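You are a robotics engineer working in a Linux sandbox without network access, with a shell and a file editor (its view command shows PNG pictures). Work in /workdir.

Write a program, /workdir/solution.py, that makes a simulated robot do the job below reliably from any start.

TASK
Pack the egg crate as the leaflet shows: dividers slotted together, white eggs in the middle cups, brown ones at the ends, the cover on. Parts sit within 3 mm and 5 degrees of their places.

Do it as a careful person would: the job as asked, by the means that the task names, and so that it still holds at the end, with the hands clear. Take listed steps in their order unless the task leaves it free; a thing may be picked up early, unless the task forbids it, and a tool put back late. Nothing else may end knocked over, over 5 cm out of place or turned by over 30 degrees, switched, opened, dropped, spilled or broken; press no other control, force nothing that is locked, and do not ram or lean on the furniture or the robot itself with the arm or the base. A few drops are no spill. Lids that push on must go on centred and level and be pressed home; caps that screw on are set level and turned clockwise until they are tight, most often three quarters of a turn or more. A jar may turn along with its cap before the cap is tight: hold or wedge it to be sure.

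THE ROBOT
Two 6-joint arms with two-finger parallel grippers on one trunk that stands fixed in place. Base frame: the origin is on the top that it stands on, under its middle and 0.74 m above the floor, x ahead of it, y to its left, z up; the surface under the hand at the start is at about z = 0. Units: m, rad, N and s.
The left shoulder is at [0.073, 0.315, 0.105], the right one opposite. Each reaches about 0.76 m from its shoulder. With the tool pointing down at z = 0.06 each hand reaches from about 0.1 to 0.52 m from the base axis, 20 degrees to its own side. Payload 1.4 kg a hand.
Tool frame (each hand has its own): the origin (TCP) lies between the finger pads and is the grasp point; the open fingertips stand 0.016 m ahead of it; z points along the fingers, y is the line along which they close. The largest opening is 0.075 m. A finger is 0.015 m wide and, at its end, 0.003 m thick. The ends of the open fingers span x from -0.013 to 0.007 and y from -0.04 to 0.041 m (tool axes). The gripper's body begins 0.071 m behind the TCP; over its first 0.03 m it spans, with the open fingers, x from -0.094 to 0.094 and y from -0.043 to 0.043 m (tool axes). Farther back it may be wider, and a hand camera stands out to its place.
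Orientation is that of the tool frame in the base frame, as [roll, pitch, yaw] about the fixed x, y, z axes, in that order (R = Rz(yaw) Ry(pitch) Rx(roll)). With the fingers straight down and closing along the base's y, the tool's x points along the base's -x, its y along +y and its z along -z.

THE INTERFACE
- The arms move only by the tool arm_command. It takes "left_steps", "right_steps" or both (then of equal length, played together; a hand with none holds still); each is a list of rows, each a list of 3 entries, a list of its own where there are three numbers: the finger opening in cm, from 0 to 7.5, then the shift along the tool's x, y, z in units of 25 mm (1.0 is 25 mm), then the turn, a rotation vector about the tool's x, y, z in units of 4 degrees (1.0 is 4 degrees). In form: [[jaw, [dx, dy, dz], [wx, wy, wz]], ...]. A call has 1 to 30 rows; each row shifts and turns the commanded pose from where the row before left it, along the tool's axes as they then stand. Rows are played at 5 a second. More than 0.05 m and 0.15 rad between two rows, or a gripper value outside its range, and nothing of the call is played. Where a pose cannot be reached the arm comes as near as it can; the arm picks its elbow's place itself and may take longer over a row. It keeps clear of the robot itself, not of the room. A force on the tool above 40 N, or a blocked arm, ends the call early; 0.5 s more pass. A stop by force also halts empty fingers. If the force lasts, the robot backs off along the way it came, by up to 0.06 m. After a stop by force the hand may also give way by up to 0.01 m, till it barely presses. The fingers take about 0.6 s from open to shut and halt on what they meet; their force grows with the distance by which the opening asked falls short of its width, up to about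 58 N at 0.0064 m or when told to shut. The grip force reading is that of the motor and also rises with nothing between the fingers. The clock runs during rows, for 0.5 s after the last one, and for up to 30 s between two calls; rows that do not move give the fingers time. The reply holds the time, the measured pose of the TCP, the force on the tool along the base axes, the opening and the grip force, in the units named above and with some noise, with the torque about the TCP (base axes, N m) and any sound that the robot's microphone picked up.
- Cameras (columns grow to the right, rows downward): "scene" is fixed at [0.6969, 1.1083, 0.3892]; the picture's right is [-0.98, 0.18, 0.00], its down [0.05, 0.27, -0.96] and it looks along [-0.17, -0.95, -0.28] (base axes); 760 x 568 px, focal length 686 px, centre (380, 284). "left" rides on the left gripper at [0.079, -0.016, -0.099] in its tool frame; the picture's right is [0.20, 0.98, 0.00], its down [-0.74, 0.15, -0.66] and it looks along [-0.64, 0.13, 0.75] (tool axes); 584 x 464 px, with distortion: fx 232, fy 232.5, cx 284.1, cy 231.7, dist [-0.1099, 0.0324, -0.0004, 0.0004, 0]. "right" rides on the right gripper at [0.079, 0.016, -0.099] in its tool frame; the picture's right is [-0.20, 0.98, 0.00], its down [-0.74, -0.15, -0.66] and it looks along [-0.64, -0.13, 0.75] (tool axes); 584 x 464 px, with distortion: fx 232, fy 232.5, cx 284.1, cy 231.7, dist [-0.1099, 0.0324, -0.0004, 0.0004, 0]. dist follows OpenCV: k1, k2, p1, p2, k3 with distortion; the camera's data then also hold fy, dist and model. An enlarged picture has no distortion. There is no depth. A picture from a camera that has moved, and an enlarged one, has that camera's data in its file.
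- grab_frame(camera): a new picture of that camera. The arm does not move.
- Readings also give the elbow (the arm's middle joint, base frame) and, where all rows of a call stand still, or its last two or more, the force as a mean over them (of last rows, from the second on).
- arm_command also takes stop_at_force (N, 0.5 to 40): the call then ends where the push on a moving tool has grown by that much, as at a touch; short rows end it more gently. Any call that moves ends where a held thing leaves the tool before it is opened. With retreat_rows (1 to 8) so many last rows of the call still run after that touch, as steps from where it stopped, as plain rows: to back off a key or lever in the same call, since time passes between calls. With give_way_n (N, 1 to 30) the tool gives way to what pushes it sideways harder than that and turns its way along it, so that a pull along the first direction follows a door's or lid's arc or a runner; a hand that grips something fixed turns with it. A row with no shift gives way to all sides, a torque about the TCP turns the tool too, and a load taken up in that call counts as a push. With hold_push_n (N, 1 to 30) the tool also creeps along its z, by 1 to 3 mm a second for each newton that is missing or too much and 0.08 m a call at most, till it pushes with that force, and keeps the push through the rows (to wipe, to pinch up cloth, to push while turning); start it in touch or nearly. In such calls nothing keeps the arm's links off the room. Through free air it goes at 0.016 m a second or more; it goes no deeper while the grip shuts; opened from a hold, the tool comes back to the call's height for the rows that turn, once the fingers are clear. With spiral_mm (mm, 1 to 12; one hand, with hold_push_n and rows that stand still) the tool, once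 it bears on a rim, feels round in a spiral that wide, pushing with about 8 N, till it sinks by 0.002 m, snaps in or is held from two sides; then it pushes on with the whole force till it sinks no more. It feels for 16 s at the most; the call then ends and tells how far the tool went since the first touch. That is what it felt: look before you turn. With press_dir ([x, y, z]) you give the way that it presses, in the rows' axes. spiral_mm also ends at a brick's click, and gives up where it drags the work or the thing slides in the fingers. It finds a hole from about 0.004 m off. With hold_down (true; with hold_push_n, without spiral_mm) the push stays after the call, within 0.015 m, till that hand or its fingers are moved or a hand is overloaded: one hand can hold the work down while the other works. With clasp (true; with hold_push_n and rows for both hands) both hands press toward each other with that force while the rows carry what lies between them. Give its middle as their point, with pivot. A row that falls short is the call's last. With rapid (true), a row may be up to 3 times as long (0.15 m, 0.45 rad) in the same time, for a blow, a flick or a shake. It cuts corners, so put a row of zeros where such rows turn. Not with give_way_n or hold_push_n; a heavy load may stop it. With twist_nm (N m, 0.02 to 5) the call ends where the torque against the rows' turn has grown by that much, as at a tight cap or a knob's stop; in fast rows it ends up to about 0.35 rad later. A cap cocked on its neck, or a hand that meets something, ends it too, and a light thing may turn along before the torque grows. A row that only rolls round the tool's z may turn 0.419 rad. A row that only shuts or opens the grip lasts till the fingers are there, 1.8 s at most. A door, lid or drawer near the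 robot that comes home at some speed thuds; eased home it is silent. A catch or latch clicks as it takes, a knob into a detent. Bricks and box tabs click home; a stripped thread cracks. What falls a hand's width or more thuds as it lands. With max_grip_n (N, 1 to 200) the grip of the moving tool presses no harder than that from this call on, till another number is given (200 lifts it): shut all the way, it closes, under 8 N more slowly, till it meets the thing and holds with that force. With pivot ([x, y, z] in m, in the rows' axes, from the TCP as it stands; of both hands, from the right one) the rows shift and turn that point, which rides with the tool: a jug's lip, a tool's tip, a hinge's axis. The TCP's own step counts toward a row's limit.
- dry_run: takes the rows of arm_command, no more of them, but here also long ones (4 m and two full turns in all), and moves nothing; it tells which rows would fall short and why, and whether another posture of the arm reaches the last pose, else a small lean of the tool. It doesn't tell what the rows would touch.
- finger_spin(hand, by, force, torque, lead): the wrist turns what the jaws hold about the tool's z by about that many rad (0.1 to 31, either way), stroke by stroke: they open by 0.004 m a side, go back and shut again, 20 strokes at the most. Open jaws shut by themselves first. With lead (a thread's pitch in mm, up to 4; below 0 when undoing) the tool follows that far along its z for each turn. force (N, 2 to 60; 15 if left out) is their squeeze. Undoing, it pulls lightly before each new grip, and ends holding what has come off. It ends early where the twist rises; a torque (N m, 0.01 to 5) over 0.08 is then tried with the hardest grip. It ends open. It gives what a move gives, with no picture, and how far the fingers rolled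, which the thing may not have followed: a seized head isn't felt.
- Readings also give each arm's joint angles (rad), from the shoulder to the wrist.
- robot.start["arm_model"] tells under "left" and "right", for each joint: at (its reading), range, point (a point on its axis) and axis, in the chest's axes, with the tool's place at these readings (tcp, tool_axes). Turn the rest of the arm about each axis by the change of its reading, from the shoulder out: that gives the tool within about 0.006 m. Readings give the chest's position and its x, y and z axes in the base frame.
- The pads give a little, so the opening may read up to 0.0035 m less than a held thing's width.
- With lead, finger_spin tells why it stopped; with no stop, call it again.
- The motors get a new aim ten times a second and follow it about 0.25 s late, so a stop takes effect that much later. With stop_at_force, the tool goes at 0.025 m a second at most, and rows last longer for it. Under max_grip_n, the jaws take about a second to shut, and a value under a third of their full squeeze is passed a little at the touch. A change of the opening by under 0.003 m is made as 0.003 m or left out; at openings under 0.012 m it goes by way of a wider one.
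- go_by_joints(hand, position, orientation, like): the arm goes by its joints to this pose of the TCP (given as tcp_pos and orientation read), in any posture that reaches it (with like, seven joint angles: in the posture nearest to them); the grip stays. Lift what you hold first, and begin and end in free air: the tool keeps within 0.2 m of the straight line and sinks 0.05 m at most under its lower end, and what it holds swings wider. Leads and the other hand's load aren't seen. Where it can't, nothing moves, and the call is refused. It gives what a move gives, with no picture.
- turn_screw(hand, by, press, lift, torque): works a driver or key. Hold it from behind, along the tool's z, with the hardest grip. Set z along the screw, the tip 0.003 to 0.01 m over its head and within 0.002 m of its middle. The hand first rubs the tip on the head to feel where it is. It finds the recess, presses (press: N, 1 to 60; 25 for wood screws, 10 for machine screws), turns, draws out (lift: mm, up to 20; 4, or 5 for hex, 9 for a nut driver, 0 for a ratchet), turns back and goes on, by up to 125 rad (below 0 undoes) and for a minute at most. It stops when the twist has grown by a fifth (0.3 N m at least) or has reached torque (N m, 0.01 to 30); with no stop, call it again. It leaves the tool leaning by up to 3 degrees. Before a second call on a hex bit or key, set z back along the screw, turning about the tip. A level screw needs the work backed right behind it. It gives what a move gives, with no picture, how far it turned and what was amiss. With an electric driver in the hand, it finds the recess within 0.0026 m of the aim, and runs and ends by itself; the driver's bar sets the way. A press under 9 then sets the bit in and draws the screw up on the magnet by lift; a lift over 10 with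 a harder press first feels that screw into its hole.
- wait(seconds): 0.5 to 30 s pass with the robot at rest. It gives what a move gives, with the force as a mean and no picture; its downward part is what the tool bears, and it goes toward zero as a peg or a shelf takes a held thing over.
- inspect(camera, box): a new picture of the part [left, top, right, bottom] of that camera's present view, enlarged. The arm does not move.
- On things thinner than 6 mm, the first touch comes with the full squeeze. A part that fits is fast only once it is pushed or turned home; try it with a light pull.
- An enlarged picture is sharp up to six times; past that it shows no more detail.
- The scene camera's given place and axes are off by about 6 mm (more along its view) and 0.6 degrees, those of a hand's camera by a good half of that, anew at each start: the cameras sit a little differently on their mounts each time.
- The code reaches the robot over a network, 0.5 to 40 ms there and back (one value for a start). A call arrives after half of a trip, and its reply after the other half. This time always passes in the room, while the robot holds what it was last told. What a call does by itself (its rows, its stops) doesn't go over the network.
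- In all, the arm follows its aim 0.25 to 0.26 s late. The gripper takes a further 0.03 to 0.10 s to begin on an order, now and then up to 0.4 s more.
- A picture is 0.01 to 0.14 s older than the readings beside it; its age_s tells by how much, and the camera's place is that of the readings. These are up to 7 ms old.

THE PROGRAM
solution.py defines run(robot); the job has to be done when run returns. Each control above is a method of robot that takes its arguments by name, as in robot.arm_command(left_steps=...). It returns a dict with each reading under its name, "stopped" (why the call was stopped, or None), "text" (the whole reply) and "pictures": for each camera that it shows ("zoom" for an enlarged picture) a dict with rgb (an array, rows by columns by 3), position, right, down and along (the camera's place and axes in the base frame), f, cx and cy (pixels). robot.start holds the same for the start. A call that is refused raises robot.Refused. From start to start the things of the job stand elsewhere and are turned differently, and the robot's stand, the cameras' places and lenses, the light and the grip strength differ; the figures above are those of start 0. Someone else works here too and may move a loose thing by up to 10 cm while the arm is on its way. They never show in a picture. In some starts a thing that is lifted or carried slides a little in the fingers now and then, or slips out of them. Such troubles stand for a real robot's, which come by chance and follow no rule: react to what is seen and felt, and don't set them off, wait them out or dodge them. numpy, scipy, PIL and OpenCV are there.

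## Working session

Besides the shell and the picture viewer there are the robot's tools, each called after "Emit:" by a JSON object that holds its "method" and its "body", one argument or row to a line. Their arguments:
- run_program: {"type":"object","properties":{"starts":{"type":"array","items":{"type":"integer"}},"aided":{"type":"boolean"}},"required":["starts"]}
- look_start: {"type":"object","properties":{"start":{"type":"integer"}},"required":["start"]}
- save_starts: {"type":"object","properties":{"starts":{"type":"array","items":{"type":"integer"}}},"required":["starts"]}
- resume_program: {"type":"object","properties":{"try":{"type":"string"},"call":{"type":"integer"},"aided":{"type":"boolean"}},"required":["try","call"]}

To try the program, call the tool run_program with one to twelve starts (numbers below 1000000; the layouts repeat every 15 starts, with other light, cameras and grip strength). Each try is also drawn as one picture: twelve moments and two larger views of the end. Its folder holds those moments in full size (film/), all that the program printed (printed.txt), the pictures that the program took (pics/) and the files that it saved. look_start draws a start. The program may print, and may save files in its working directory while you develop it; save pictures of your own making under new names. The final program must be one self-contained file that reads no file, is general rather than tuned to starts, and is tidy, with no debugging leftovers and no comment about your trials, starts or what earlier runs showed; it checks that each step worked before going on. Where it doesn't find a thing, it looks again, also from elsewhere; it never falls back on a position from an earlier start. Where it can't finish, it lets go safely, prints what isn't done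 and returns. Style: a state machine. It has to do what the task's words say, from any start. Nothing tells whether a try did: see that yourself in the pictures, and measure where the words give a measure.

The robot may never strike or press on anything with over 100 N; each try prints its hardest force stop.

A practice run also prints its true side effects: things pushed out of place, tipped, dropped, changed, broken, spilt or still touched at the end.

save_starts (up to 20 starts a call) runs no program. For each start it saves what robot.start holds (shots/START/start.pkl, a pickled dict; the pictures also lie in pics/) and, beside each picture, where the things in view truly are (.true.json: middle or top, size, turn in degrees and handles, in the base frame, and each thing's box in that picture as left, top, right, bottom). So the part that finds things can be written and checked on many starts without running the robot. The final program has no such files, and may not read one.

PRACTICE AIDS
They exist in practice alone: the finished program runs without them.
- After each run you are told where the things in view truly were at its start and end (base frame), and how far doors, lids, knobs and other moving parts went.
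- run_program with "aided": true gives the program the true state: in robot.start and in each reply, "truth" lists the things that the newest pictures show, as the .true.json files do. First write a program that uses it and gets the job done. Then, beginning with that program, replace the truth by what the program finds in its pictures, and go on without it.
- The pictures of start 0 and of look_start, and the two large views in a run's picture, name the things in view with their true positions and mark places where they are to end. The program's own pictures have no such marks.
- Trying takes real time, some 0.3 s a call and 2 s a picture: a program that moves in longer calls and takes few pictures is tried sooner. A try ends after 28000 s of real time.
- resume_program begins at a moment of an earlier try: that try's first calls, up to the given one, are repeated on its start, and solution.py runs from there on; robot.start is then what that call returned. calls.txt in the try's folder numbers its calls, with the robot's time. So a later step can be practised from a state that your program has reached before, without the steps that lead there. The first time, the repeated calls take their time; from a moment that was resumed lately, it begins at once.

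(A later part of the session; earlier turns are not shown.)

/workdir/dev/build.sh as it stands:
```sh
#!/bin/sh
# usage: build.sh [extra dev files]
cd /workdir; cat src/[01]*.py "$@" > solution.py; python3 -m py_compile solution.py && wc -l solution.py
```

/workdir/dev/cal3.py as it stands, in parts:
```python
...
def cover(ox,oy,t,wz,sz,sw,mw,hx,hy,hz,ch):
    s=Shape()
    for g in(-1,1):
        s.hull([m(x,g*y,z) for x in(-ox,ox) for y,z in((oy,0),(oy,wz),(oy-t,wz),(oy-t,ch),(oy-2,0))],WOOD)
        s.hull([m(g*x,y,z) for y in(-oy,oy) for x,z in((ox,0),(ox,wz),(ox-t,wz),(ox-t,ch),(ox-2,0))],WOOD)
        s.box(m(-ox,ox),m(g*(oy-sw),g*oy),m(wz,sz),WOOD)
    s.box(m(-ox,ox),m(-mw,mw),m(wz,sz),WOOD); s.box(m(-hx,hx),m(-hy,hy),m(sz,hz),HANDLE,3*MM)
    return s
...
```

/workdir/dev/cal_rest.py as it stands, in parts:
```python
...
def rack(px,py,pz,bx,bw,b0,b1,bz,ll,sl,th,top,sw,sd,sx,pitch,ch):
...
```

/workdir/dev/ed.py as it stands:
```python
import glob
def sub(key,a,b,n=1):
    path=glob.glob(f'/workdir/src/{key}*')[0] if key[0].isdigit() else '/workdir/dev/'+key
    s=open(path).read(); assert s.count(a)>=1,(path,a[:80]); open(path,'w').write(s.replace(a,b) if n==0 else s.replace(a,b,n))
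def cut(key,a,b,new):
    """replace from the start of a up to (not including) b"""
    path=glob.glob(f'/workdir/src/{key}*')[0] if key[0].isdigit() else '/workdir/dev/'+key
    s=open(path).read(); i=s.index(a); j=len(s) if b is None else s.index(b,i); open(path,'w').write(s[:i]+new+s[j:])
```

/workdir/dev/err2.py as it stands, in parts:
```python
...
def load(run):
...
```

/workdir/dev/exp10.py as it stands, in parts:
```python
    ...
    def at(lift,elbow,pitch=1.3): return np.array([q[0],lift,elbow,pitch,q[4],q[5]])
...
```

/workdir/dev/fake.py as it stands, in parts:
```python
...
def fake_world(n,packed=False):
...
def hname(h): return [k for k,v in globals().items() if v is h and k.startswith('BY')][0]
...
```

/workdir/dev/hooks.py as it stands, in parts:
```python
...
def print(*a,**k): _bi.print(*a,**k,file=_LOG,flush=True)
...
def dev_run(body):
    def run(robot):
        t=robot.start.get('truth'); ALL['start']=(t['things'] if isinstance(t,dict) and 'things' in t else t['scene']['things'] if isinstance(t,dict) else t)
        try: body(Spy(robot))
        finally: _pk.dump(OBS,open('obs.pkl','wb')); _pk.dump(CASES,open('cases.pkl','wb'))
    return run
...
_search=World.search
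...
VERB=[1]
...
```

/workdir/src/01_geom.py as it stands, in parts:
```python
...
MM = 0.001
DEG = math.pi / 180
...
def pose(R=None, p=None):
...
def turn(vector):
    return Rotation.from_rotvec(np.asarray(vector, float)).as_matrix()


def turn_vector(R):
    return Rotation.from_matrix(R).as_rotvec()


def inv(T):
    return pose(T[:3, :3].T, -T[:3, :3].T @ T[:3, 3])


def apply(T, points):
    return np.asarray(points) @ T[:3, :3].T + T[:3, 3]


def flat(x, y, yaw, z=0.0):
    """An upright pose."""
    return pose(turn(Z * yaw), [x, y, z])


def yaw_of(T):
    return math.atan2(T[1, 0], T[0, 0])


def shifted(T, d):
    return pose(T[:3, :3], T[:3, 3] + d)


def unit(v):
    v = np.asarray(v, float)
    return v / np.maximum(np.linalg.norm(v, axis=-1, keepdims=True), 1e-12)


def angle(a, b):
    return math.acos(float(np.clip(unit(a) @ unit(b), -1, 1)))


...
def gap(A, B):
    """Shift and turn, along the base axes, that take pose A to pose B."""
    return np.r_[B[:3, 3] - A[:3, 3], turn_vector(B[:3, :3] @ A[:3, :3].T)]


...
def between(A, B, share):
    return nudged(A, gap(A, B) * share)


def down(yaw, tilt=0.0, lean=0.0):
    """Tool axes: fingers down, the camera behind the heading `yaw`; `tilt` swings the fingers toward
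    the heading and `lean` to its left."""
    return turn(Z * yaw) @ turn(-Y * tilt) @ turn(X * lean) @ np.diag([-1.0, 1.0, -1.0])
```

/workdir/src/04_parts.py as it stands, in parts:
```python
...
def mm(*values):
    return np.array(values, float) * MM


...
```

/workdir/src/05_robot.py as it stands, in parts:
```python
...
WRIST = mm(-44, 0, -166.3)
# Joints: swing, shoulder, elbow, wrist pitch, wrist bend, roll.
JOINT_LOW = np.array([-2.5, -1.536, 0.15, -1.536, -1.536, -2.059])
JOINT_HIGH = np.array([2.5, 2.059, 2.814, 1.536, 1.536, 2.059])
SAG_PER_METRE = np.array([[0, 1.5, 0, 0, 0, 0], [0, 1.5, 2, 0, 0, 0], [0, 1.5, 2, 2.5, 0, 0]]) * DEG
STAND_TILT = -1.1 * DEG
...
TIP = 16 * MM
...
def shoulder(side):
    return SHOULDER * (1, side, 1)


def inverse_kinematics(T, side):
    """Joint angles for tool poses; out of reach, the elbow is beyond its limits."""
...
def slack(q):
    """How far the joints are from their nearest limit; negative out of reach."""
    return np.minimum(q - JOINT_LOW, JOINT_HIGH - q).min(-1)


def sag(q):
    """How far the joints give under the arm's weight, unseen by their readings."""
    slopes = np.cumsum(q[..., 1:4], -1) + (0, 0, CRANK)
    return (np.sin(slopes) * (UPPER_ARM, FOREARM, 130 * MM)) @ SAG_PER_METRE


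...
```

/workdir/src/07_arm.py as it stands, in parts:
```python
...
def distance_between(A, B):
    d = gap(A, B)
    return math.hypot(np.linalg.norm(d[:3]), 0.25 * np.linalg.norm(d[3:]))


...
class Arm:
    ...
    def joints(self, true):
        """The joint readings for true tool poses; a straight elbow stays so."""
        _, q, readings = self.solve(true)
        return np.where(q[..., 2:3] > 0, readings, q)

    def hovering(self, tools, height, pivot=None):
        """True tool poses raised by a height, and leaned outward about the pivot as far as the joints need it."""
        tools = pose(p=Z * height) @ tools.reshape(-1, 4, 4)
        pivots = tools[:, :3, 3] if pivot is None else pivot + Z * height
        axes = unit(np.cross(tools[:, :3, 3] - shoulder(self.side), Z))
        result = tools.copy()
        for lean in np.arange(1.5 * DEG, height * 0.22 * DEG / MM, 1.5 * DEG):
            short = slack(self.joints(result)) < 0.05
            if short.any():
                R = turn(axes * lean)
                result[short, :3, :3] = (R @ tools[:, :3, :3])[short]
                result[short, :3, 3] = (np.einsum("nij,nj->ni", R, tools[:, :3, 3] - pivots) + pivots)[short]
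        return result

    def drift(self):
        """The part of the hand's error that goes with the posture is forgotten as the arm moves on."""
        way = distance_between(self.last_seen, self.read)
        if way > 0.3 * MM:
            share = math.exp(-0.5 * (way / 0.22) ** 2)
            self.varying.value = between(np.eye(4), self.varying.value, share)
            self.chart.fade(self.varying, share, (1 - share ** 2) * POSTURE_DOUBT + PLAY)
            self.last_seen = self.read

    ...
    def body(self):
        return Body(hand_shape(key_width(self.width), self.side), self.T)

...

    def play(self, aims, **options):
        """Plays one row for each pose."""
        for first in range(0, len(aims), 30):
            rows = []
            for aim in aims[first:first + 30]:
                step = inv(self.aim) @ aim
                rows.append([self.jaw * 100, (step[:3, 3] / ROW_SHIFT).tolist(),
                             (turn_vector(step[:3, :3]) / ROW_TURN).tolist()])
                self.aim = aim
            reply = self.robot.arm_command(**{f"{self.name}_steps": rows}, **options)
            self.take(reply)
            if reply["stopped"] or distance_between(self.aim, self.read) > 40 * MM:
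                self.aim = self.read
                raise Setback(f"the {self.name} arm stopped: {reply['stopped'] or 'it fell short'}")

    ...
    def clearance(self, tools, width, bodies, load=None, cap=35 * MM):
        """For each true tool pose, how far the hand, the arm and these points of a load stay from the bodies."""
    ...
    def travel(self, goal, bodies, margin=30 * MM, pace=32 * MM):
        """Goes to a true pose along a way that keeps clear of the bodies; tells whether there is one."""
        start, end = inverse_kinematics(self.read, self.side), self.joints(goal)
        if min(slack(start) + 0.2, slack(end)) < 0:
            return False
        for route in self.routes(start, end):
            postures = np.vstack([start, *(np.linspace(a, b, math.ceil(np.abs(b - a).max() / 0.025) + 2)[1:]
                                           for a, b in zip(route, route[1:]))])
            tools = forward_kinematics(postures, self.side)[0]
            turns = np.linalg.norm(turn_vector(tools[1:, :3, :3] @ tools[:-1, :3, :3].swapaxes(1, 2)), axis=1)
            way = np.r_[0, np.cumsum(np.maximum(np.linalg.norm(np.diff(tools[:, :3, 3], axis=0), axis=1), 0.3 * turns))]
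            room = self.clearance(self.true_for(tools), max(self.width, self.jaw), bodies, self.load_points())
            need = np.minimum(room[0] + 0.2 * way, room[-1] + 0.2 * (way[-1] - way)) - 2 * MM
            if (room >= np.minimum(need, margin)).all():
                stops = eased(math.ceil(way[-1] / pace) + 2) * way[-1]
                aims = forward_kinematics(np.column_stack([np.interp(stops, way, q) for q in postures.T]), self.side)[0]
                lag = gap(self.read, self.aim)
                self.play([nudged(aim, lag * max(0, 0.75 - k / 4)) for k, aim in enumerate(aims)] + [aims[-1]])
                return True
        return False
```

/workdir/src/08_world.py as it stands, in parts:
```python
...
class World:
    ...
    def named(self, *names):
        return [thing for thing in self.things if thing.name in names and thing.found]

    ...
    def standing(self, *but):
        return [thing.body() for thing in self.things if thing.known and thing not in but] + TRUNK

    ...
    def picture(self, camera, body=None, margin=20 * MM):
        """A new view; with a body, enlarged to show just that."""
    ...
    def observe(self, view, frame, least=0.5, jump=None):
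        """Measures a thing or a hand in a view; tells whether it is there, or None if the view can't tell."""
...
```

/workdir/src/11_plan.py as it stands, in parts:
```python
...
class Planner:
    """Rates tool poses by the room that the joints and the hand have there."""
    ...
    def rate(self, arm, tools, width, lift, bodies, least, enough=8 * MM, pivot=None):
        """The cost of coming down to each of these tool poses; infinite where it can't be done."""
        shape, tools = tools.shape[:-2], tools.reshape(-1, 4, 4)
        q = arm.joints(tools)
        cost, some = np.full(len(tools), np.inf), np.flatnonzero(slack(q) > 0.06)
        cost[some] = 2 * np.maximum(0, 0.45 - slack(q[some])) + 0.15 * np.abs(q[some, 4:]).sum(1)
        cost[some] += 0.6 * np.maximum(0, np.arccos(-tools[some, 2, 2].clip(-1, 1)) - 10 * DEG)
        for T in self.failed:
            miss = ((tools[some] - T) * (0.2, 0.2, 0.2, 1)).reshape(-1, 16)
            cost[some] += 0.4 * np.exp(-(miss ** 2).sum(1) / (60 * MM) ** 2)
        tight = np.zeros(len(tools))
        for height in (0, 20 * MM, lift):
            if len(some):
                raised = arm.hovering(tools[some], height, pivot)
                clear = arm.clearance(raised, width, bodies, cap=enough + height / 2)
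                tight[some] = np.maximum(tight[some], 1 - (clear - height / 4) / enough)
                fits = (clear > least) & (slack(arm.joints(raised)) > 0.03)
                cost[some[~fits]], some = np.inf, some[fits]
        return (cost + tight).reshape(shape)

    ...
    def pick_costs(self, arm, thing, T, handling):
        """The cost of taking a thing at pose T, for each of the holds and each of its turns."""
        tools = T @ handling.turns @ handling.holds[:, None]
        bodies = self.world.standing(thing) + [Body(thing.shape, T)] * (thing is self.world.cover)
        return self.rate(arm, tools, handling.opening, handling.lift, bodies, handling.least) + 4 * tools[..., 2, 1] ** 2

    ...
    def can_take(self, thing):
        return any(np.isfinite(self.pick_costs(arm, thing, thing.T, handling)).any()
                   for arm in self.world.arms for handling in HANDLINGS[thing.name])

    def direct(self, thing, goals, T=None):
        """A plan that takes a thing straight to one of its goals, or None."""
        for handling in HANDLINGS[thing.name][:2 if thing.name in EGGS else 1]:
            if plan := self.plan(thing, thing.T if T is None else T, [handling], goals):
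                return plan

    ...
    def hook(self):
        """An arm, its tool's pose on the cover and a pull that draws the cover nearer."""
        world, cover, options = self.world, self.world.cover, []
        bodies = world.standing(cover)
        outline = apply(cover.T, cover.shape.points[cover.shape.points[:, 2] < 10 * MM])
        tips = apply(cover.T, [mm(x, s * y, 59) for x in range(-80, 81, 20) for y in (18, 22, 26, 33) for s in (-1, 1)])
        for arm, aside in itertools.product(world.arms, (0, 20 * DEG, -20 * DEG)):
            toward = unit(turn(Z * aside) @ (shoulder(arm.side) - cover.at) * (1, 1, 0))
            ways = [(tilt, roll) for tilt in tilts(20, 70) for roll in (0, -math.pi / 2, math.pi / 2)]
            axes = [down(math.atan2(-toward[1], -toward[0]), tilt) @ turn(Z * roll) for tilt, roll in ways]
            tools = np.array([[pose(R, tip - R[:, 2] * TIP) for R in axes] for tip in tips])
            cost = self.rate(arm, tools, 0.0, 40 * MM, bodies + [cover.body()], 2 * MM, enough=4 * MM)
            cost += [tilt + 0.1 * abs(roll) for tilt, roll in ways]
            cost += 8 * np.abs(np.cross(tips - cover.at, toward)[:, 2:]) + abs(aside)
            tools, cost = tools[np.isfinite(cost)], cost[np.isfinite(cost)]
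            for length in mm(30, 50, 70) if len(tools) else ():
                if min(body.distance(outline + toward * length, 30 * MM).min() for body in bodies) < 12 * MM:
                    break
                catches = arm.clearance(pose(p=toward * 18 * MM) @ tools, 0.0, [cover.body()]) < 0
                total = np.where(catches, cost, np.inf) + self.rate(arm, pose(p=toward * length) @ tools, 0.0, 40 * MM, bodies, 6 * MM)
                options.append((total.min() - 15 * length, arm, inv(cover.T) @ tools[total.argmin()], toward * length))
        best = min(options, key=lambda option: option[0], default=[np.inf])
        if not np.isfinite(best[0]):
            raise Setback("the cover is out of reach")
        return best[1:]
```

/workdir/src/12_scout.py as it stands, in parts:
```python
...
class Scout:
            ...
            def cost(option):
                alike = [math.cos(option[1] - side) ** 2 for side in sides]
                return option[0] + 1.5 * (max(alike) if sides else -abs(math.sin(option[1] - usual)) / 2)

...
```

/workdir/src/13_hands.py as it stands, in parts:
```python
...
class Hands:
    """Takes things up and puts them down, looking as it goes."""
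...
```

```bash
cd /workdir; python3 - <<'EOF'
exec(open('/workdir/dev/ed.py').read())
sub('05','''# Joints: swing, shoulder, elbow, wrist pitch, wrist bend, roll.
JOINT_LOW = np.array([-2.5, -1.536, 0.15, -1.536, -1.536, -2.059])''','''# Joints: swing, shoulder, elbow, wrist pitch, wrist bend, roll. The elbow is kept from going quite straight.
JOINT_LOW = np.array([-2.5, -1.536, 0.33, -1.536, -1.536, -2.059])''')
sub('05','''def sag(q):''','''def leaned(tools, pivots, side, strained, leans):
    """Tool poses leaned outward about their pivots, by one angle after the other while they are `strained`."""
    axes, result = unit(np.cross(tools[:, :3, 3] - shoulder(side), Z)), tools.copy()
    for lean in leans:
        some = np.flatnonzero(strained(result))
        if not len(some):
            break
        R = turn(axes[some] * lean)
        result[some, :3, :3] = R @ tools[some, :3, :3]
        result[some, :3, 3] = np.einsum("nij,nj->ni", R, (tools[:, :3, 3] - pivots)[some]) + pivots[some]
    return result


def sag(q):''')
cut('07','''        pivots = tools[:, :3, 3] if pivot''','''    def drift(self):''','''        pivots = tools[:, :3, 3] if pivot is None else np.tile(pivot + Z * height, (len(tools), 1))
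        leans = np.arange(1.5 * DEG, height * 0.25 * DEG / MM, 1.5 * DEG)
        return leaned(tools, pivots, self.side, lambda T: slack(self.joints(T)) < 0.05, leans)

''')
cut('07','''    def play(self, aims, **options):''','''        for first in range''','''    def playable(self, aims):
        """These aims within the joints' limits, and with more rows where the elbow is nearly straight:
        there the hand trails its readings if it is hurried."""
        def strained(T):
            q = inverse_kinematics(T, self.side)
            return (q[:, 2] < 0.2) | (q[:, 3] > JOINT_HIGH[3] - 0.01)

        aims = np.array(aims)
        path = np.array([self.aim, *leaned(aims, aims[:, :3, 3], self.side, strained, np.arange(1, 30) * 0.5 * DEG)])
        stretches = np.diff(1 / np.maximum(inverse_kinematics(path, self.side)[:, 2], 0.2))
        rows = []
        for a, b, stretch in zip(path, path[1:], stretches):
            count = math.ceil(max(abs(stretch) / 0.12, distance_between(a, b) / (36 * MM), 1))
            rows += [between(a, b, (k + 1) / count) for k in range(count)]
        return rows

    def play(self, aims, **options):
        """Plays a row for each pose."""
        aims = self.playable(aims)
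''')
sub('07','if min(slack(start) + 0.2, slack(end)) < 0:','if min(slack(start) + 0.35, slack(end)) < 0:')
EOF
cat > dev/t11.py <<'EOF'
exec(open('/workdir/dev/fake.py').read())
for n in range(15):
    t=time.time(); w=fake_world(n); P=Planner(w); out=[]
    def el(p):
        if not p: return 'None'
        T=p.thing.T@p.hold
        return f"{p.arm.name[0]}{hname(p.handling)[3:7]} c{p.cost:.1f} t{angle(T[:3,2],-Z)/DEG:.0f} e{p.arm.joints(T)[2]:.2f}"
    for th in w.named('long','short') if w.rack.found else ():
        out.append(el(P.direct(th,[(g,0) for g in w.goals if g.kind==th.name])))
    w=fake_world(n,2); P=Planner(w)
    if w.cover.found:
        p=P.direct(w.cover,[(w.goals[-1],0)]); out.append('cover '+el(p))
        if not p:
            out.append('can '+','.join(hname(h)[3:] for h in HANDLINGS['cover'] if any(np.isfinite(P.pick_costs(a,w.cover,w.cover.T,h)).any() for a in w.arms)))
            if not P.can_take(w.cover):
                try: a,h,pull=P.hook(); out.append(f'hook {a.name} {np.linalg.norm(pull)*1e3:.0f} e{a.joints(w.cover.T@h)[2]:.2f}')
                except Setback as e: out.append(str(e))
    print(n,' | '.join(out))
EOF
python3 dev/t11.py
```

```text
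0 lEDGE c2.0 t35 e0.79 | lEDGE c1.1 t30 e0.78 | lEDGE c1.0 t25 e0.83 | cover None | can  | hook left 50 e0.69
1 lEDGE c2.0 t30 e0.93 | lEDGE c0.9 t25 e0.85 | lEDGE c0.8 t20 e0.83 | cover None | can  | hook left 70 e0.83
2 lEDGE c2.0 t25 e0.81 | lEDGE c0.8 t20 e0.79 | lEDGE c0.7 t15 e0.84 | cover None | can HANDLE_FROM_AFAR,SLAT,SIDE
3 lEDGE c2.5 t25 e0.75 | lEDGE c0.9 t25 e0.85 | lEDGE c0.8 t20 e0.83 | cover None | can HANDLE_FROM_AFAR,SLAT,SIDE
4 lEDGE c2.0 t30 e0.93 | lEDGE c0.9 t25 e0.85 | lEDGE c0.8 t20 e0.83 | cover None | can HANDLE_FROM_AFAR,SLAT,SIDE
5 lEDGE c1.9 t30 e0.93 | lEDGE c1.0 t25 e0.85 | lEDGE c0.8 t20 e0.83 | cover None | can HANDLE_FROM_AFAR,END,SIDE
6 lEDGE c2.1 t30 e0.93 | lEDGE c1.0 t25 e0.85 | lEDGE c0.8 t20 e0.83 | cover None | can END
7 lEDGE c2.0 t25 e0.81 | lEDGE c0.9 t20 e0.79 | lEDGE c0.8 t15 e0.84 | cover None | can END
8 lEDGE c1.7 t0 e1.93 | lEDGE c0.8 t10 e2.11 | lEDGE c0.8 t10 e2.24 | cover lHAND c1.0 t20 e1.11
9 lEDGE c1.9 t25 e0.81 | lEDGE c1.0 t20 e0.79 | lEDGE c0.8 t15 e0.84 | cover None | can END
10 lEDGE c1.9 t35 e0.79 | lEDGE c1.3 t30 e0.78 | lEDGE c1.2 t25 e0.83 | cover None | can  | the cover is out of reach
11 lEDGE c1.6 t15 e0.80 | lEDGE c0.7 t15 e0.81 | lEDGE c0.6 t15 e0.91 | cover lHAND c1.9 t35 e0.50
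12 lEDGE c1.9 t30 e0.93 | lEDGE c1.1 t25 e0.85 | lEDGE c1.0 t20 e0.83 | cover None | can END
13 lEDGE c1.9 t25 e0.81 | lEDGE c0.8 t20 e0.79 | lEDGE c0.7 t15 e0.84 | cover None | can END
14 lEDGE c2.0 t30 e0.93 | lEDGE c0.8 t25 e0.85 | lEDGE c0.7 t20 e0.83 | cover None | can HANDLE_FROM_AFAR,SLAT,SIDE
```

```bash
cd /workdir; python3 - <<'EOF'
exec(open('/workdir/dev/ed.py').read())
sub('05','''# Joints: swing, shoulder, elbow, wrist pitch, wrist bend, roll. The elbow is kept from going quite straight.
JOINT_LOW = np.array([-2.5, -1.536, 0.33, -1.536, -1.536, -2.059])''','''# Joints: swing, shoulder, elbow, wrist pitch, wrist bend, roll.
JOINT_LOW = np.array([-2.5, -1.536, 0.17, -1.536, -1.536, -2.059])''')
sub('05','''SAG_PER_METRE =''','''# With the elbow straighter than this, the hand is slow to come to rest where its readings say.
STRETCHED = 0.45
SAG_PER_METRE =''')
cut('07','''        tools = pose(p=Z * height) @''','''    def drift(self):''','''        def strained(T):
            q = self.joints(T)
            return (slack(q) < 0.05) | (q[:, 2] < STRETCHED)

        tools = pose(p=Z * height) @ tools.reshape(-1, 4, 4)
        pivots = tools[:, :3, 3] if pivot is None else np.tile(pivot + Z * height, (len(tools), 1))
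        return leaned(tools, pivots, self.side, strained, np.arange(1.5 * DEG, height * 0.25 * DEG / MM, 1.5 * DEG))

''')
cut('07','''        """These aims within the joints' limits, and''','''    def play(self''','''        """These aims within the joints' limits, and with more rows where the elbow is nearly straight."""
        def strained(T):
            q = inverse_kinematics(T, self.side)
            return (q[:, 2] < 0.1) | (q[:, 3] > JOINT_HIGH[3] - 0.01)

        aims = np.array(aims)
        path = np.array([self.aim, *leaned(aims, aims[:, :3, 3], self.side, strained, np.arange(1, 30) * 0.5 * DEG)])
        elbow, rows = np.maximum(inverse_kinematics(path, self.side)[:, 2], JOINT_LOW[2]), []
        for a, b, stretch in zip(path, path[1:], np.diff(1 / elbow)):
            count = math.ceil(max(abs(stretch) / 0.12, distance_between(a, b) / (36 * MM), 1))
            rows += [between(a, b, (k + 1) / count) for k in range(count)]
        return rows + rows[-1:] * (4 if elbow[-4:].min() < STRETCHED else 0)

''')
sub('07','if min(slack(start) + 0.35, slack(end)) < 0:','if min(slack(start) + 0.2, slack(end)) < 0:')
sub('11','''        cost[some] += 0.6 * np.maximum(0, np.arccos''','''        cost[some] += 3 * np.maximum(0, STRETCHED + 0.25 - q[some, 2])
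        cost[some] += 0.6 * np.maximum(0, np.arccos''')
EOF
python3 dev/t11.py
```

```text
0 lEDGE c2.0 t35 e0.79 | lEDGE c1.1 t30 e0.78 | lEDGE c1.0 t25 e0.83 | cover None | can  | hook left 50 e0.69
1 lEDGE c2.0 t25 e0.75 | lEDGE c0.9 t25 e0.85 | lEDGE c0.8 t20 e0.83 | cover None | can  | hook left 70 e0.83
2 lEDGE c2.0 t25 e0.81 | lEDGE c0.8 t20 e0.79 | lEDGE c0.7 t15 e0.84 | cover None | can HANDLE_FROM_AFAR,SLAT,SIDE
3 lEDGE c2.4 t25 e0.75 | lEDGE c0.9 t25 e0.85 | lEDGE c0.8 t20 e0.83 | cover None | can HANDLE_FROM_AFAR,SLAT,SIDE
4 lEDGE c1.9 t25 e0.75 | lEDGE c0.9 t25 e0.85 | lEDGE c0.8 t20 e0.83 | cover None | can HANDLE_FROM_AFAR,SLAT,SIDE
5 lEDGE c1.9 t25 e0.75 | lEDGE c1.0 t25 e0.85 | lEDGE c0.8 t20 e0.83 | cover None | can HANDLE_FROM_AFAR,END,SIDE
6 lEDGE c2.0 t25 e0.75 | lEDGE c1.0 t25 e0.85 | lEDGE c0.8 t20 e0.83 | cover None | can END
7 lEDGE c2.0 t25 e0.81 | lEDGE c0.9 t20 e0.79 | lEDGE c0.8 t15 e0.84 | cover None | can END
8 lEDGE c1.7 t0 e1.93 | lEDGE c0.8 t10 e2.11 | lEDGE c0.8 t10 e2.24 | cover lHAND c1.0 t20 e1.11
9 lEDGE c1.9 t25 e0.81 | lEDGE c1.0 t20 e0.79 | lEDGE c0.8 t15 e0.84 | cover None | can END
10 lEDGE c1.9 t35 e0.79 | lEDGE c1.3 t30 e0.78 | lEDGE c1.2 t25 e0.83 | cover None | can  | the cover is out of reach
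11 lEDGE c1.6 t15 e0.80 | lEDGE c0.7 t15 e0.81 | lEDGE c0.6 t15 e0.91 | cover lHAND c2.2 t35 e0.50
12 lEDGE c1.9 t25 e0.75 | lEDGE c1.1 t25 e0.85 | lEDGE c1.0 t20 e0.83 | cover None | can END
13 lEDGE c1.9 t25 e0.81 | lEDGE c0.8 t20 e0.79 | lEDGE c0.7 t15 e0.84 | cover None | can END
14 lEDGE c1.9 t25 e0.75 | lEDGE c0.8 t25 e0.85 | lEDGE c0.7 t20 e0.83 | cover None | can HANDLE_FROM_AFAR,SLAT,SIDE
```

```bash
cd /workdir; cat > dev/t12.py <<'EOF'
exec(open('/workdir/dev/fake.py').read())
for n in (10,25,0,1,7):
    w=fake_world(n,2); P=Planner(w)
    print(n,w.cover.at,yaw_of(w.cover.T)/DEG,np.linalg.norm(w.cover.at-shoulder(1)),'crate',w.crate.at,yaw_of(w.crate.T)/DEG,'rack',w.rack.at)
    for st in (0.45,0.0):
        STRETCHED=st
        try: a,h,pull=P.hook(); T=w.cover.T@h; print(f'  hook {a.name} {pull*1e3} e{a.joints(T)[2]:.2f} tilt {angle(T[:3,2],-Z)/DEG:.0f} {h[:3,3]*1e3}')
        except Setback as e: print(' ',e)
EOF
python3 dev/t12.py
```

```text
10 [0.819 0.236 0.   ] -84.0 0.7688966120357144 crate [0.49  0.213 0.003] 150.0 rack [0.587 0.431 0.   ]
  the cover is out of reach
  the cover is out of reach
25 [0.819 0.236 0.   ] -84.0 0.7688966120357144 crate [0.49  0.213 0.003] 150.0 rack [0.587 0.431 0.   ]
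  the cover is out of reach
  the cover is out of reach
0 [0.762 0.174 0.   ] -95.0 0.7209056803771211 crate [0.414 0.224 0.003] 123.0 rack [0.587 0.431 0.   ]
  hook left [-49.214   8.833   0.   ] e0.69 tilt 60 [-21.25 -35.8   67.  ]
  hook left [-68.899  12.366   0.   ] e0.44 tilt 55 [-61.182 -35.053  68.177]
1 [0.758 0.305 0.   ] 93.0 0.7058710930474487 crate [0.403 0.153 0.003] -126.0 rack [0.552 0.467 0.   ]
  hook left [-69.998  -0.501   0.   ] e0.83 tilt 60 [ 0.626 35.842 67.   ]
  hook left [-69.998  -0.501   0.   ] e0.62 tilt 55 [ 0.592 35.093 68.177]
7 [0.774 0.342 0.   ] 121.99999999999999 0.7229004080784571 crate [0.435 0.182 0.003] 40.99999999999999 rack [0.552 0.396 0.   ]
  the cover is out of reach
  the cover is out of reach
```

View /workdir/shots/10/pics/000_scene.png

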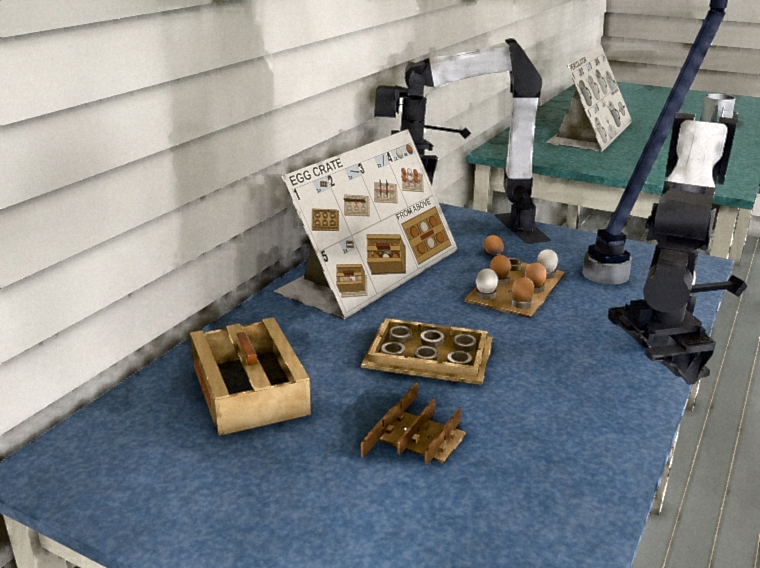

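```bash
cd /workdir; cat > dev/t12.py <<'EOF'
exec(open('/workdir/dev/fake.py').read())
for n in (10,):
    w=fake_world(n,2); P=Planner(w); cover=w.cover; arm=w.arms[0]; bodies=w.standing(cover)
    toward=unit((shoulder(1)-cover.at)*(1,1,0))
    print(apply(inv(cover.T),shoulder(1)))
    for y in (-18,-26,-33,-40,18,26,33,40):
      for x in (-40,):
        tip=apply(cover.T,mm(x,y,59))
        for tilt in (55,60,65,70,75,80):
          for roll in (0,math.pi/2):
            R=down(math.atan2(-toward[1],-toward[0]),tilt*DEG)@turn(Z*roll); T=pose(R,tip-R[:,2]*TIP)[None]
            q=arm.joints(T); H=arm.hovering(T,40*MM)
            if q[0,2]>0.1: print(y,tilt,round(roll,1),'e%.2f sl%.2f'%(q[0,2],slack(q)[0]),'cl cover %.1f other %.1f'%(arm.clearance(T,0,[cover.body()])[0]*1e3,arm.clearance(T,0,bodies)[0]*1e3),'hover sl %.2f cl %.1f'%(slack(arm.joints(H))[0],arm.clearance(H,0,[cover.body()])[0]*1e3), 'catch %.1f'%(arm.clearance(pose(p=toward*18*MM)@T,0,[cover.body()])[0]*1e3))
EOF
python3 dev/t12.py
```

```text
[-0.143 -0.748  0.105]
-18 60 1.6 e0.47 sl0.30 cl cover -2.1 other 35.0 hover sl 0.30 cl 9.2 catch -2.3
-18 65 0 e0.17 sl-0.00 cl cover -0.5 other 3.1 hover sl 0.31 cl 9.7 catch -0.5
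-18 65 1.6 e0.65 sl0.48 cl cover -0.9 other 35.0 hover sl 0.39 cl 9.2 catch -1.0
-18 70 0 e0.51 sl0.34 cl cover -9.3 other -9.3 hover sl 0.35 cl 10.2 catch -9.3
-18 70 1.6 e0.77 sl0.49 cl cover -2.8 other 30.7 hover sl 0.49 cl 9.3 catch -2.0
-18 75 0 e0.68 sl0.51 cl cover -21.2 other -21.2 hover sl 0.43 cl 9.7 catch -21.2
-18 75 1.6 e0.85 sl0.49 cl cover -2.9 other 14.6 hover sl 0.49 cl 9.4 catch -1.6
-18 80 0 e0.79 sl0.62 cl cover -32.5 other -32.5 hover sl 0.57 cl 7.5 catch -32.5
-18 80 1.6 e0.89 sl0.49 cl cover -2.6 other 4.1 hover sl 0.49 cl 9.5 catch -1.8
-26 55 1.6 e0.33 sl0.16 cl cover -2.3 other 35.0 hover sl 0.32 cl 15.4 catch -2.3
-26 60 1.6 e0.58 sl0.41 cl cover -2.1 other 35.0 hover sl 0.29 cl 16.3 catch -2.3
-26 65 0 e0.38 sl0.21 cl cover -0.5 other 3.1 hover sl 0.29 cl 15.2 catch -1.1
-26 65 1.6 e0.74 sl0.50 cl cover -1.5 other 35.0 hover sl 0.49 cl 16.5 catch -2.2
-26 70 0 e0.62 sl0.45 cl cover -9.3 other -9.3 hover sl 0.33 cl 15.7 catch -9.3
-26 70 1.6 e0.84 sl0.50 cl cover -2.7 other 28.1 hover sl 0.50 cl 16.7 catch -2.4
-26 75 0 e0.77 sl0.60 cl cover -21.2 other -21.2 hover sl 0.52 cl 16.3 catch -21.2
-26 75 1.6 e0.92 sl0.49 cl cover -2.7 other 11.3 hover sl 0.49 cl 16.9 catch -2.3
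-26 80 0 e0.87 sl0.70 cl cover -32.5 other -32.5 hover sl 0.65 cl 7.5 catch -32.5
-26 80 1.6 e0.96 sl0.49 cl cover -3.0 other -0.5 hover sl 0.49 cl 17.1 catch -2.5
-33 55 1.6 e0.46 sl0.29 cl cover -2.3 other 35.0 hover sl 0.29 cl 22.7 catch -1.8
-33 60 1.6 e0.67 sl0.50 cl cover -2.1 other 35.0 hover sl 0.39 cl 23.3 catch -2.7
-33 65 0 e0.50 sl0.33 cl cover -0.5 other 3.1 hover sl 0.33 cl 22.2 catch -1.7
-33 65 1.6 e0.81 sl0.50 cl cover -1.5 other 35.0 hover sl 0.50 cl 23.5 catch -3.0
-33 70 0 e0.70 sl0.53 cl cover -9.3 other -9.3 hover sl 0.43 cl 22.7 catch -9.3
-33 70 1.6 e0.90 sl0.50 cl cover -2.0 other 27.0 hover sl 0.50 cl 23.7 catch -2.9
-33 75 0 e0.83 sl0.66 cl cover -21.2 other -21.2 hover sl 0.59 cl 18.8 catch -21.2
-33 75 1.6 e0.97 sl0.50 cl cover -1.9 other 10.0 hover sl 0.50 cl 23.9 catch -2.9
-33 80 0 e0.93 sl0.76 cl cover -32.5 other -32.5 hover sl 0.71 cl 7.5 catch -32.5
-33 80 1.6 e1.02 sl0.49 cl cover -1.8 other -2.5 hover sl 0.49 cl 19.7 catch -2.9
-40 55 1.6 e0.56 sl0.39 cl cover -2.3 other 35.0 hover sl 0.32 cl 26.3 catch -2.4
-40 60 0 e0.29 sl0.12 cl cover -1.3 other 15.5 hover sl 0.32 cl 24.8 catch -2.1
-40 60 1.6 e0.74 sl0.50 cl cover -2.3 other 35.0 hover sl 0.48 cl 25.9 catch -2.4
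-40 65 0 e0.59 sl0.42 cl cover -1.1 other 3.1 hover sl 0.36 cl 23.7 catch -2.1
-40 65 1.6 e0.87 sl0.50 cl cover -2.0 other 35.0 hover sl 0.50 cl 25.8 catch -2.5
-40 70 0 e0.77 sl0.60 cl cover -9.3 other -9.3 hover sl 0.51 cl 23.2 catch -9.3
-40 70 1.6 e0.96 sl0.50 cl cover -2.1 other 26.8 hover sl 0.50 cl 25.7 catch -2.5
-40 75 0 e0.90 sl0.73 cl cover -21.2 other -21.2 hover sl 0.66 cl 18.8 catch -21.2
-40 75 1.6 e1.03 sl0.50 cl cover -2.2 other 10.2 hover sl 0.50 cl 24.6 catch -2.7
-40 80 0 e0.99 sl0.82 cl cover -32.5 other -32.5 hover sl 0.77 cl 7.5 catch -32.5
-40 80 1.6 e1.07 sl0.49 cl cover -2.8 other -4.2 hover sl 0.49 cl 19.7 catch -2.9
18 70 1.6 e0.22 sl0.05 cl cover -2.0 other 35.0 hover sl 0.27 cl 0.8 catch -2.6
18 75 1.6 e0.41 sl0.24 cl cover -2.3 other 31.4 hover sl 0.29 cl 0.2 catch -2.4
18 80 0 e0.29 sl0.12 cl cover -32.5 other -32.5 hover sl 0.29 cl -6.3 catch -32.5
18 80 1.6 e0.50 sl0.33 cl cover -2.9 other 13.0 hover sl 0.30 cl 0.2 catch -2.8
26 75 1.6 e0.22 sl0.05 cl cover -2.8 other 34.2 hover sl 0.22 cl -0.7 catch -2.2
26 80 1.6 e0.36 sl0.19 cl cover -2.5 other 16.0 hover sl 0.26 cl -1.9 catch -2.8
33 80 1.6 e0.16 sl-0.01 cl cover -2.9 other 19.1 hover sl 0.11 cl -2.2 catch -2.8
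```

```bash
cd /workdir; python3 - <<'EOF'
exec(open('/workdir/dev/ed.py').read())
sub('11','''[mm(x, s * y, 59) for x in range(-80, 81, 20) for y in (18, 22, 26, 33) for s in (-1, 1)])''','''[mm(x, s * y, z) for x in range(-80, 81, 20) for y in (18, 24, 32) for s in (-1, 1)
                               for z in (59, 62, 65)])''')
sub('11','''bodies + [cover.body()], 2 * MM, enough=4 * MM)''','''bodies + [cover.body()], 0.0, enough=4 * MM)''')
sub('11','''[:, 2:]) + abs(aside)''','''[:, 2:]) + 120 * tips[:, 2:] + abs(aside)''')
EOF
cat > dev/t12.py <<'EOF'
exec(open('/workdir/dev/fake.py').read())
for n in (10,0,1,7,9,13):
  for dx in (0,0.012):
    w=fake_world(n,2); P=Planner(w); t=time.time(); w.cover.estimate.value[0,3]+=dx
    try: a,h,pull=P.hook(); T=w.cover.T@h; print(n,f'  hook {a.name} {pull*1e3} e{a.joints(T)[2]:.2f} tilt {angle(T[:3,2],-Z)/DEG:.0f} tip {apply(h,Z*TIP)*1e3} clear {a.clearance(T[None],0,[w.cover.body()])[0]*1e3:.1f} {time.time()-t:.1f}s')
    except Setback as e: print(n,' ',e)
EOF
python3 dev/t12.py
```

```text
10   hook left [-69.752   5.882   0.   ] e0.56 tilt 60 tip [-20. -32.  65.] clear 1.4 0.6s
10   hook left [-69.76    5.791   0.   ] e0.46 tilt 60 tip [-80. -24.  65.] clear 1.4 0.4s
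0   hook left [-68.899  12.366   0.   ] e0.64 tilt 50 tip [  0. -24.  59.] clear 2.8 3.5s
0   hook left [-68.935  12.165   0.   ] e0.70 tilt 55 tip [  0. -24.  59.] clear 0.8 2.5s
1   hook left [-69.998  -0.501   0.   ] e0.64 tilt 55 tip [-0. 24. 59.] clear 2.7 4.3s
1   hook left [-69.998  -0.493   0.   ] e0.73 tilt 60 tip [-0. 24. 59.] clear 1.9 3.7s
7   the cover is out of reach
7   hook left [-29.95   -1.733   0.   ] e0.68 tilt 55 tip [80. 24. 59.] clear 2.7 1.4s
9   hook left [-29.656   4.532   0.   ] e0.69 tilt 40 tip [-20.  32.  59.] clear 4.2 3.2s
9   hook left [-29.667   4.454   0.   ] e0.66 tilt 40 tip [-40.  32.  59.] clear 4.2 3.1s
13   hook left [-29.441   5.764   0.   ] e0.73 tilt 40 tip [ 20. -32.  59.] clear 3.7 4.3s
13   hook left [-49.1     9.442   0.   ] e0.73 tilt 50 tip [ 60. -24.  59.] clear 3.2 4.2s
```

```bash
cd /workdir; cat > dev/exp11.py <<'EOF'
SAVE[:]=[1,'long','short']; VERB[0]=0
class Done(Exception): pass
_peck=Hands.peck
def _rel(arm,seat):
    o=inv(seat)@arm.load.T; return np.array([o[0,3]*1e3,o[1,3]*1e3,yaw_of(o)/DEG,o[2,3]*1e3,turn_vector(o[:3,:3])[0]/DEG,turn_vector(o[:3,:3])[1]/DEG])
def peck(self,arm,seat):
    if arm.load.name!='short': return _peck(self,arm,seat)
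    w=self.world; load=arm.load; local=inv(w.crate.T)@seat; rng=np.random.default_rng(1); last=np.zeros(3)
    print('PK lateral dir vs radial',angle(seat[:3,1],(seat[:3,3]-shoulder(arm.side))*(1,1,0))/DEG)
    for k in range(22):
        seat=w.crate.T@local
        off=np.array([0,rng.uniform(-1.5,1.5),rng.uniform(-.6,.6)]) if k>1 else np.zeros(3)
        T=lambda o: seat@flat(o[0]*MM,o[1]*MM,o[2]*DEG)
        h=load.at[2]-seat[2,3]
        if k and h<14: arm.play([shifted(arm.aim,Z*d) for d in mm(5,10,14,14)]); h=load.at[2]-seat[2,3]
        aim=_steer(self,arm,0.6*gap(load.T,T(last))+gap(T(last),T(off)),h-9*MM); last=off
        side=seat[:3,1]*3*MM
        arm.play([shifted(aim,d) for d in (Z*17*MM,Z*17*MM+side,Z*17*MM+side,Z*17*MM,Z*13*MM,Z*9*MM,Z*5*MM,Z*2*MM,0,0)])
        a=_rel(arm,seat)
        view=w.picture(arm.camera); w.observe(view,w.crate,0.3); b=_rel(arm,w.crate.T@local)
        f=_search(w,view,load); o=inv(w.crate.T@local)@f.T
        print(f'PK {k} want {off[1]:5.2f} {off[2]:5.2f} | read len {a[0]:5.2f} lat {a[1]:5.2f} yaw {a[2]:5.2f} h {a[3]:5.1f} | seen len {b[0]:5.2f} lat {b[1]:5.2f} yaw {b[2]:5.2f} h {b[3]:5.1f} lean {b[4]:.1f} | fit s{f.support:.2f} {o[0,3]*1e3:5.2f} {o[1,3]*1e3:5.2f} {yaw_of(o)/DEG:5.2f} {o[2,3]*1e3:5.1f} lean {turn_vector(o[:3,:3])[0]/DEG:.1f} v{view.n if hasattr(view,"n") else 0}')
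    raise Done()
Hands.peck=peck
def _body(robot):
    job=Job(robot)
    try: job.run()
    except Done: pass
    except Exception:
        import traceback; print(traceback.format_exc()); _bi.print(traceback.format_exc()[-600:])
run=dev_run(_body)
EOF
dev/build.sh dev/hooks.py dev/exp11.py
```

```text
2338 solution.py
```

Emit:
{"method": "run_program", "body": {
  "starts": [6,3,9],
  "aided": true
}}

```text
start 6: the program ran to its end; ended at 96 s after 65 calls; force stops 0; side effects: ec short1 is still touched; picture: runs/027_start6/film.png
truly, at the start (base frame, m): egg crate middle [0.451, 0.149, 0.014], turned 54.0 degrees; long divider middle [0.583, 0.435, 0.019], turned -135.0 degrees; short divider middle [0.52, 0.499, 0.019], turned -135.0 degrees; short divider middle [0.552, 0.467, 0.019], turned -135.0 degrees; brown hen egg middle [0.211, 0.015, 0.038], turned -135.0 degrees; white hen egg middle [0.267, 0.07, 0.038], turned -135.0 degrees; brown hen egg middle [0.156, -0.04, 0.038], turned -135.0 degrees; brown hen egg middle [0.264, 0.327, 0.028], turned 132.0 degrees; white hen egg middle [0.101, 0.015, 0.038], turned -135.0 degrees; brown hen egg middle [0.156, 0.07, 0.038], turned -135.0 degrees; crate cover middle [0.735, 0.329, 0.047], turned -61.0 degrees; leaflet middle [0.507, -0.114, 0.133], turned -133.0 degrees
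truly, at the end (base frame, m): egg crate middle [0.451, 0.149, 0.014], turned 54.0 degrees; long divider middle [0.452, 0.149, 0.024], turned -126.0 degrees; short divider middle [0.52, 0.499, 0.019], turned -135.0 degrees; short divider middle [0.432, 0.124, 0.055], turned 143.0 degrees; brown hen egg middle [0.211, 0.015, 0.038], turned -135.0 degrees; white hen egg middle [0.267, 0.07, 0.038], turned -135.0 degrees; brown hen egg middle [0.156, -0.04, 0.038], turned -135.0 degrees; brown hen egg middle [0.264, 0.327, 0.028], turned 132.0 degrees; white hen egg middle [0.101, 0.015, 0.038], turned -135.0 degrees; brown hen egg middle [0.156, 0.07, 0.038], turned -135.0 degrees; crate cover middle [0.735, 0.329, 0.047], turned -61.0 degrees; leaflet middle [0.507, -0.114, 0.133], turned -133.0 degrees
         ~~~~~~~^^
  File "solution.py", line 2068, in run
    state = state()
  File "solution.py", line 2156, in put
    self.hands.put(self.plan, place, spin)
    ~~~~~~~~~~~~~~^^^^^^^^^^^^^^^^^^^^^^^^
  File "solution.py", line 1960, in put
    if not (self.peck if place.kind in ENTRY else self.set_down)(arm, place.T @ spin):
           ~~~~~~~~~~~~~~~~~~~~~~~~~~~~~~~~~~~~~~~~~~~~~~~~~~~~~^^^^^^^^^^^^^^^^^^^^^
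  File "solution.py", line 2323, in peck
    aim=_steer(self,arm,0.6*gap(load.T,T(last))+gap(T(last),T(off)),h-9*MM); last=off
        ^^^^^^
NameError: name '_steer' is not defined

start 3: the program ran to its end; ended at 107 s after 72 calls; force stops 0; side effects: ec short1 is still touched; picture: runs/027_start3/film.png
truly, at the start (base frame, m): egg crate middle [0.463, 0.164, 0.014], turned 70.0 degrees; long divider middle [0.583, 0.435, 0.019], turned -135.0 degrees; short divider middle [0.52, 0.499, 0.019], turned -135.0 degrees; short divider middle [0.552, 0.467, 0.019], turned -135.0 degrees; brown hen egg middle [0.211, 0.015, 0.038], turned -135.0 degrees; white hen egg middle [0.267, 0.07, 0.038], turned -135.0 degrees; brown hen egg middle [0.03, -0.159, 0.021], turned -45.0 degrees; brown hen egg middle [0.211, 0.125, 0.038], turned -135.0 degrees; white hen egg middle [0.101, 0.015, 0.038], turned -135.0 degrees; brown hen egg middle [0.156, 0.07, 0.038], turned -135.0 degrees; crate cover middle [0.803, 0.331, 0.047], turned 13.0 degrees; leaflet middle [0.544, -0.077, 0.133], turned -135.0 degrees
truly, at the end (base frame, m): egg crate middle [0.462, 0.164, 0.014], turned 70.0 degrees; long divider middle [0.462, 0.165, 0.024], turned -110.0 degrees; short divider middle [0.52, 0.499, 0.019], turned -135.0 degrees; short divider middle [0.451, 0.134, 0.052], turned 160.0 degrees; brown hen egg middle [0.211, 0.015, 0.038], turned -135.0 degrees; white hen egg middle [0.267, 0.07, 0.038], turned -135.0 degrees; brown hen egg middle [0.03, -0.159, 0.021], turned -45.0 degrees; brown hen egg middle [0.211, 0.125, 0.038], turned -135.0 degrees; white hen egg middle [0.101, 0.015, 0.038], turned -135.0 degrees; brown hen egg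 middle [0.156, 0.07, 0.038], turned -135.0 degrees; crate cover middle [0.803, 0.331, 0.047], turned 13.0 degrees; leaflet middle [0.544, -0.077, 0.133], turned -135.0 degrees
         ~~~~~~~^^
  File "solution.py", line 2068, in run
    state = state()
  File "solution.py", line 2156, in put
    self.hands.put(self.plan, place, spin)
    ~~~~~~~~~~~~~~^^^^^^^^^^^^^^^^^^^^^^^^
  File "solution.py", line 1960, in put
    if not (self.peck if place.kind in ENTRY else self.set_down)(arm, place.T @ spin):
           ~~~~~~~~~~~~~~~~~~~~~~~~~~~~~~~~~~~~~~~~~~~~~~~~~~~~~^^^^^^^^^^^^^^^^^^^^^
  File "solution.py", line 2323, in peck
    aim=_steer(self,arm,0.6*gap(load.T,T(last))+gap(T(last),T(off)),h-9*MM); last=off
        ^^^^^^
NameError: name '_steer' is not defined

start 9: the program ran to its end; ended at 259 s after 133 calls; force stops 0; side effects: ec short1 is still touched; picture: runs/027_start9/film.png
truly, at the start (base frame, m): egg crate middle [0.428, 0.185, 0.014], turned -59.0 degrees; long divider middle [0.583, 0.364, 0.019], turned -135.0 degrees; short divider middle [0.52, 0.428, 0.019], turned -135.0 degrees; short divider middle [0.552, 0.396, 0.019], turned -135.0 degrees; brown hen egg middle [0.211, -0.056, 0.038], turned -135.0 degrees; white hen egg middle [0.267, -0.001, 0.038], turned -135.0 degrees; brown hen egg middle [0.156, -0.111, 0.038], turned -135.0 degrees; brown hen egg middle [0.332, 0.161, 0.023], turned -90.0 degrees; white hen egg middle [0.101, -0.056, 0.038], turned -135.0 degrees; brown hen egg middle [0.156, -0.001, 0.038], turned -135.0 degrees; crate cover middle [0.734, 0.197, 0.047], turned 47.0 degrees; leaflet middle [0.527, -0.087, 0.133], turned -136.0 degrees
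truly, at the end (base frame, m): egg crate middle [0.427, 0.185, 0.014], turned -58.0 degrees; long divider middle [0.427, 0.184, 0.024], turned 122.0 degrees; short divider middle [0.52, 0.428, 0.019], turned -135.0 degrees; short divider middle [0.411, 0.211, 0.057], turned -148.0 degrees; brown hen egg middle [0.211, -0.056, 0.038], turned -135.0 degrees; white hen egg middle [0.267, -0.001, 0.038], turned -135.0 degrees; brown hen egg middle [0.156, -0.111, 0.038], turned -135.0 degrees; brown hen egg middle [0.331, 0.161, 0.023], turned -90.0 degrees; white hen egg middle [0.101, -0.056, 0.038], turned -135.0 degrees; brown hen egg middle [0.156, -0.001, 0.038], turned -135.0 degrees; crate cover middle [0.734, 0.197, 0.047], turned 47.0 degrees; leaflet middle [0.527, -0.087, 0.133], turned -136.0 degrees
         ~~~~~~~^^
  File "solution.py", line 2068, in run
    state = state()
  File "solution.py", line 2156, in put
    self.hands.put(self.plan, place, spin)
    ~~~~~~~~~~~~~~^^^^^^^^^^^^^^^^^^^^^^^^
  File "solution.py", line 1960, in put
    if not (self.peck if place.kind in ENTRY else self.set_down)(arm, place.T @ spin):
           ~~~~~~~~~~~~~~~~~~~~~~~~~~~~~~~~~~~~~~~~~~~~~~~~~~~~~^^^^^^^^^^^^^^^^^^^^^
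  File "solution.py", line 2323, in peck
    aim=_steer(self,arm,0.6*gap(load.T,T(last))+gap(T(last),T(off)),h-9*MM); last=off
        ^^^^^^
NameError: name '_steer' is not defined
```

```bash
cd /workdir; for d in runs/027_*; do echo $d; grep -E "^PK|Setback|JUMP|HELD" $d/log.txt | cut -c1-175; done
```

```text
runs/027_start3
PK lateral dir vs radial 87.88370145872062
runs/027_start6
PK lateral dir vs radial 100.431225859782
runs/027_start9
Setback: the long one doesn't go in.
PK lateral dir vs radial 44.41555634875136
```

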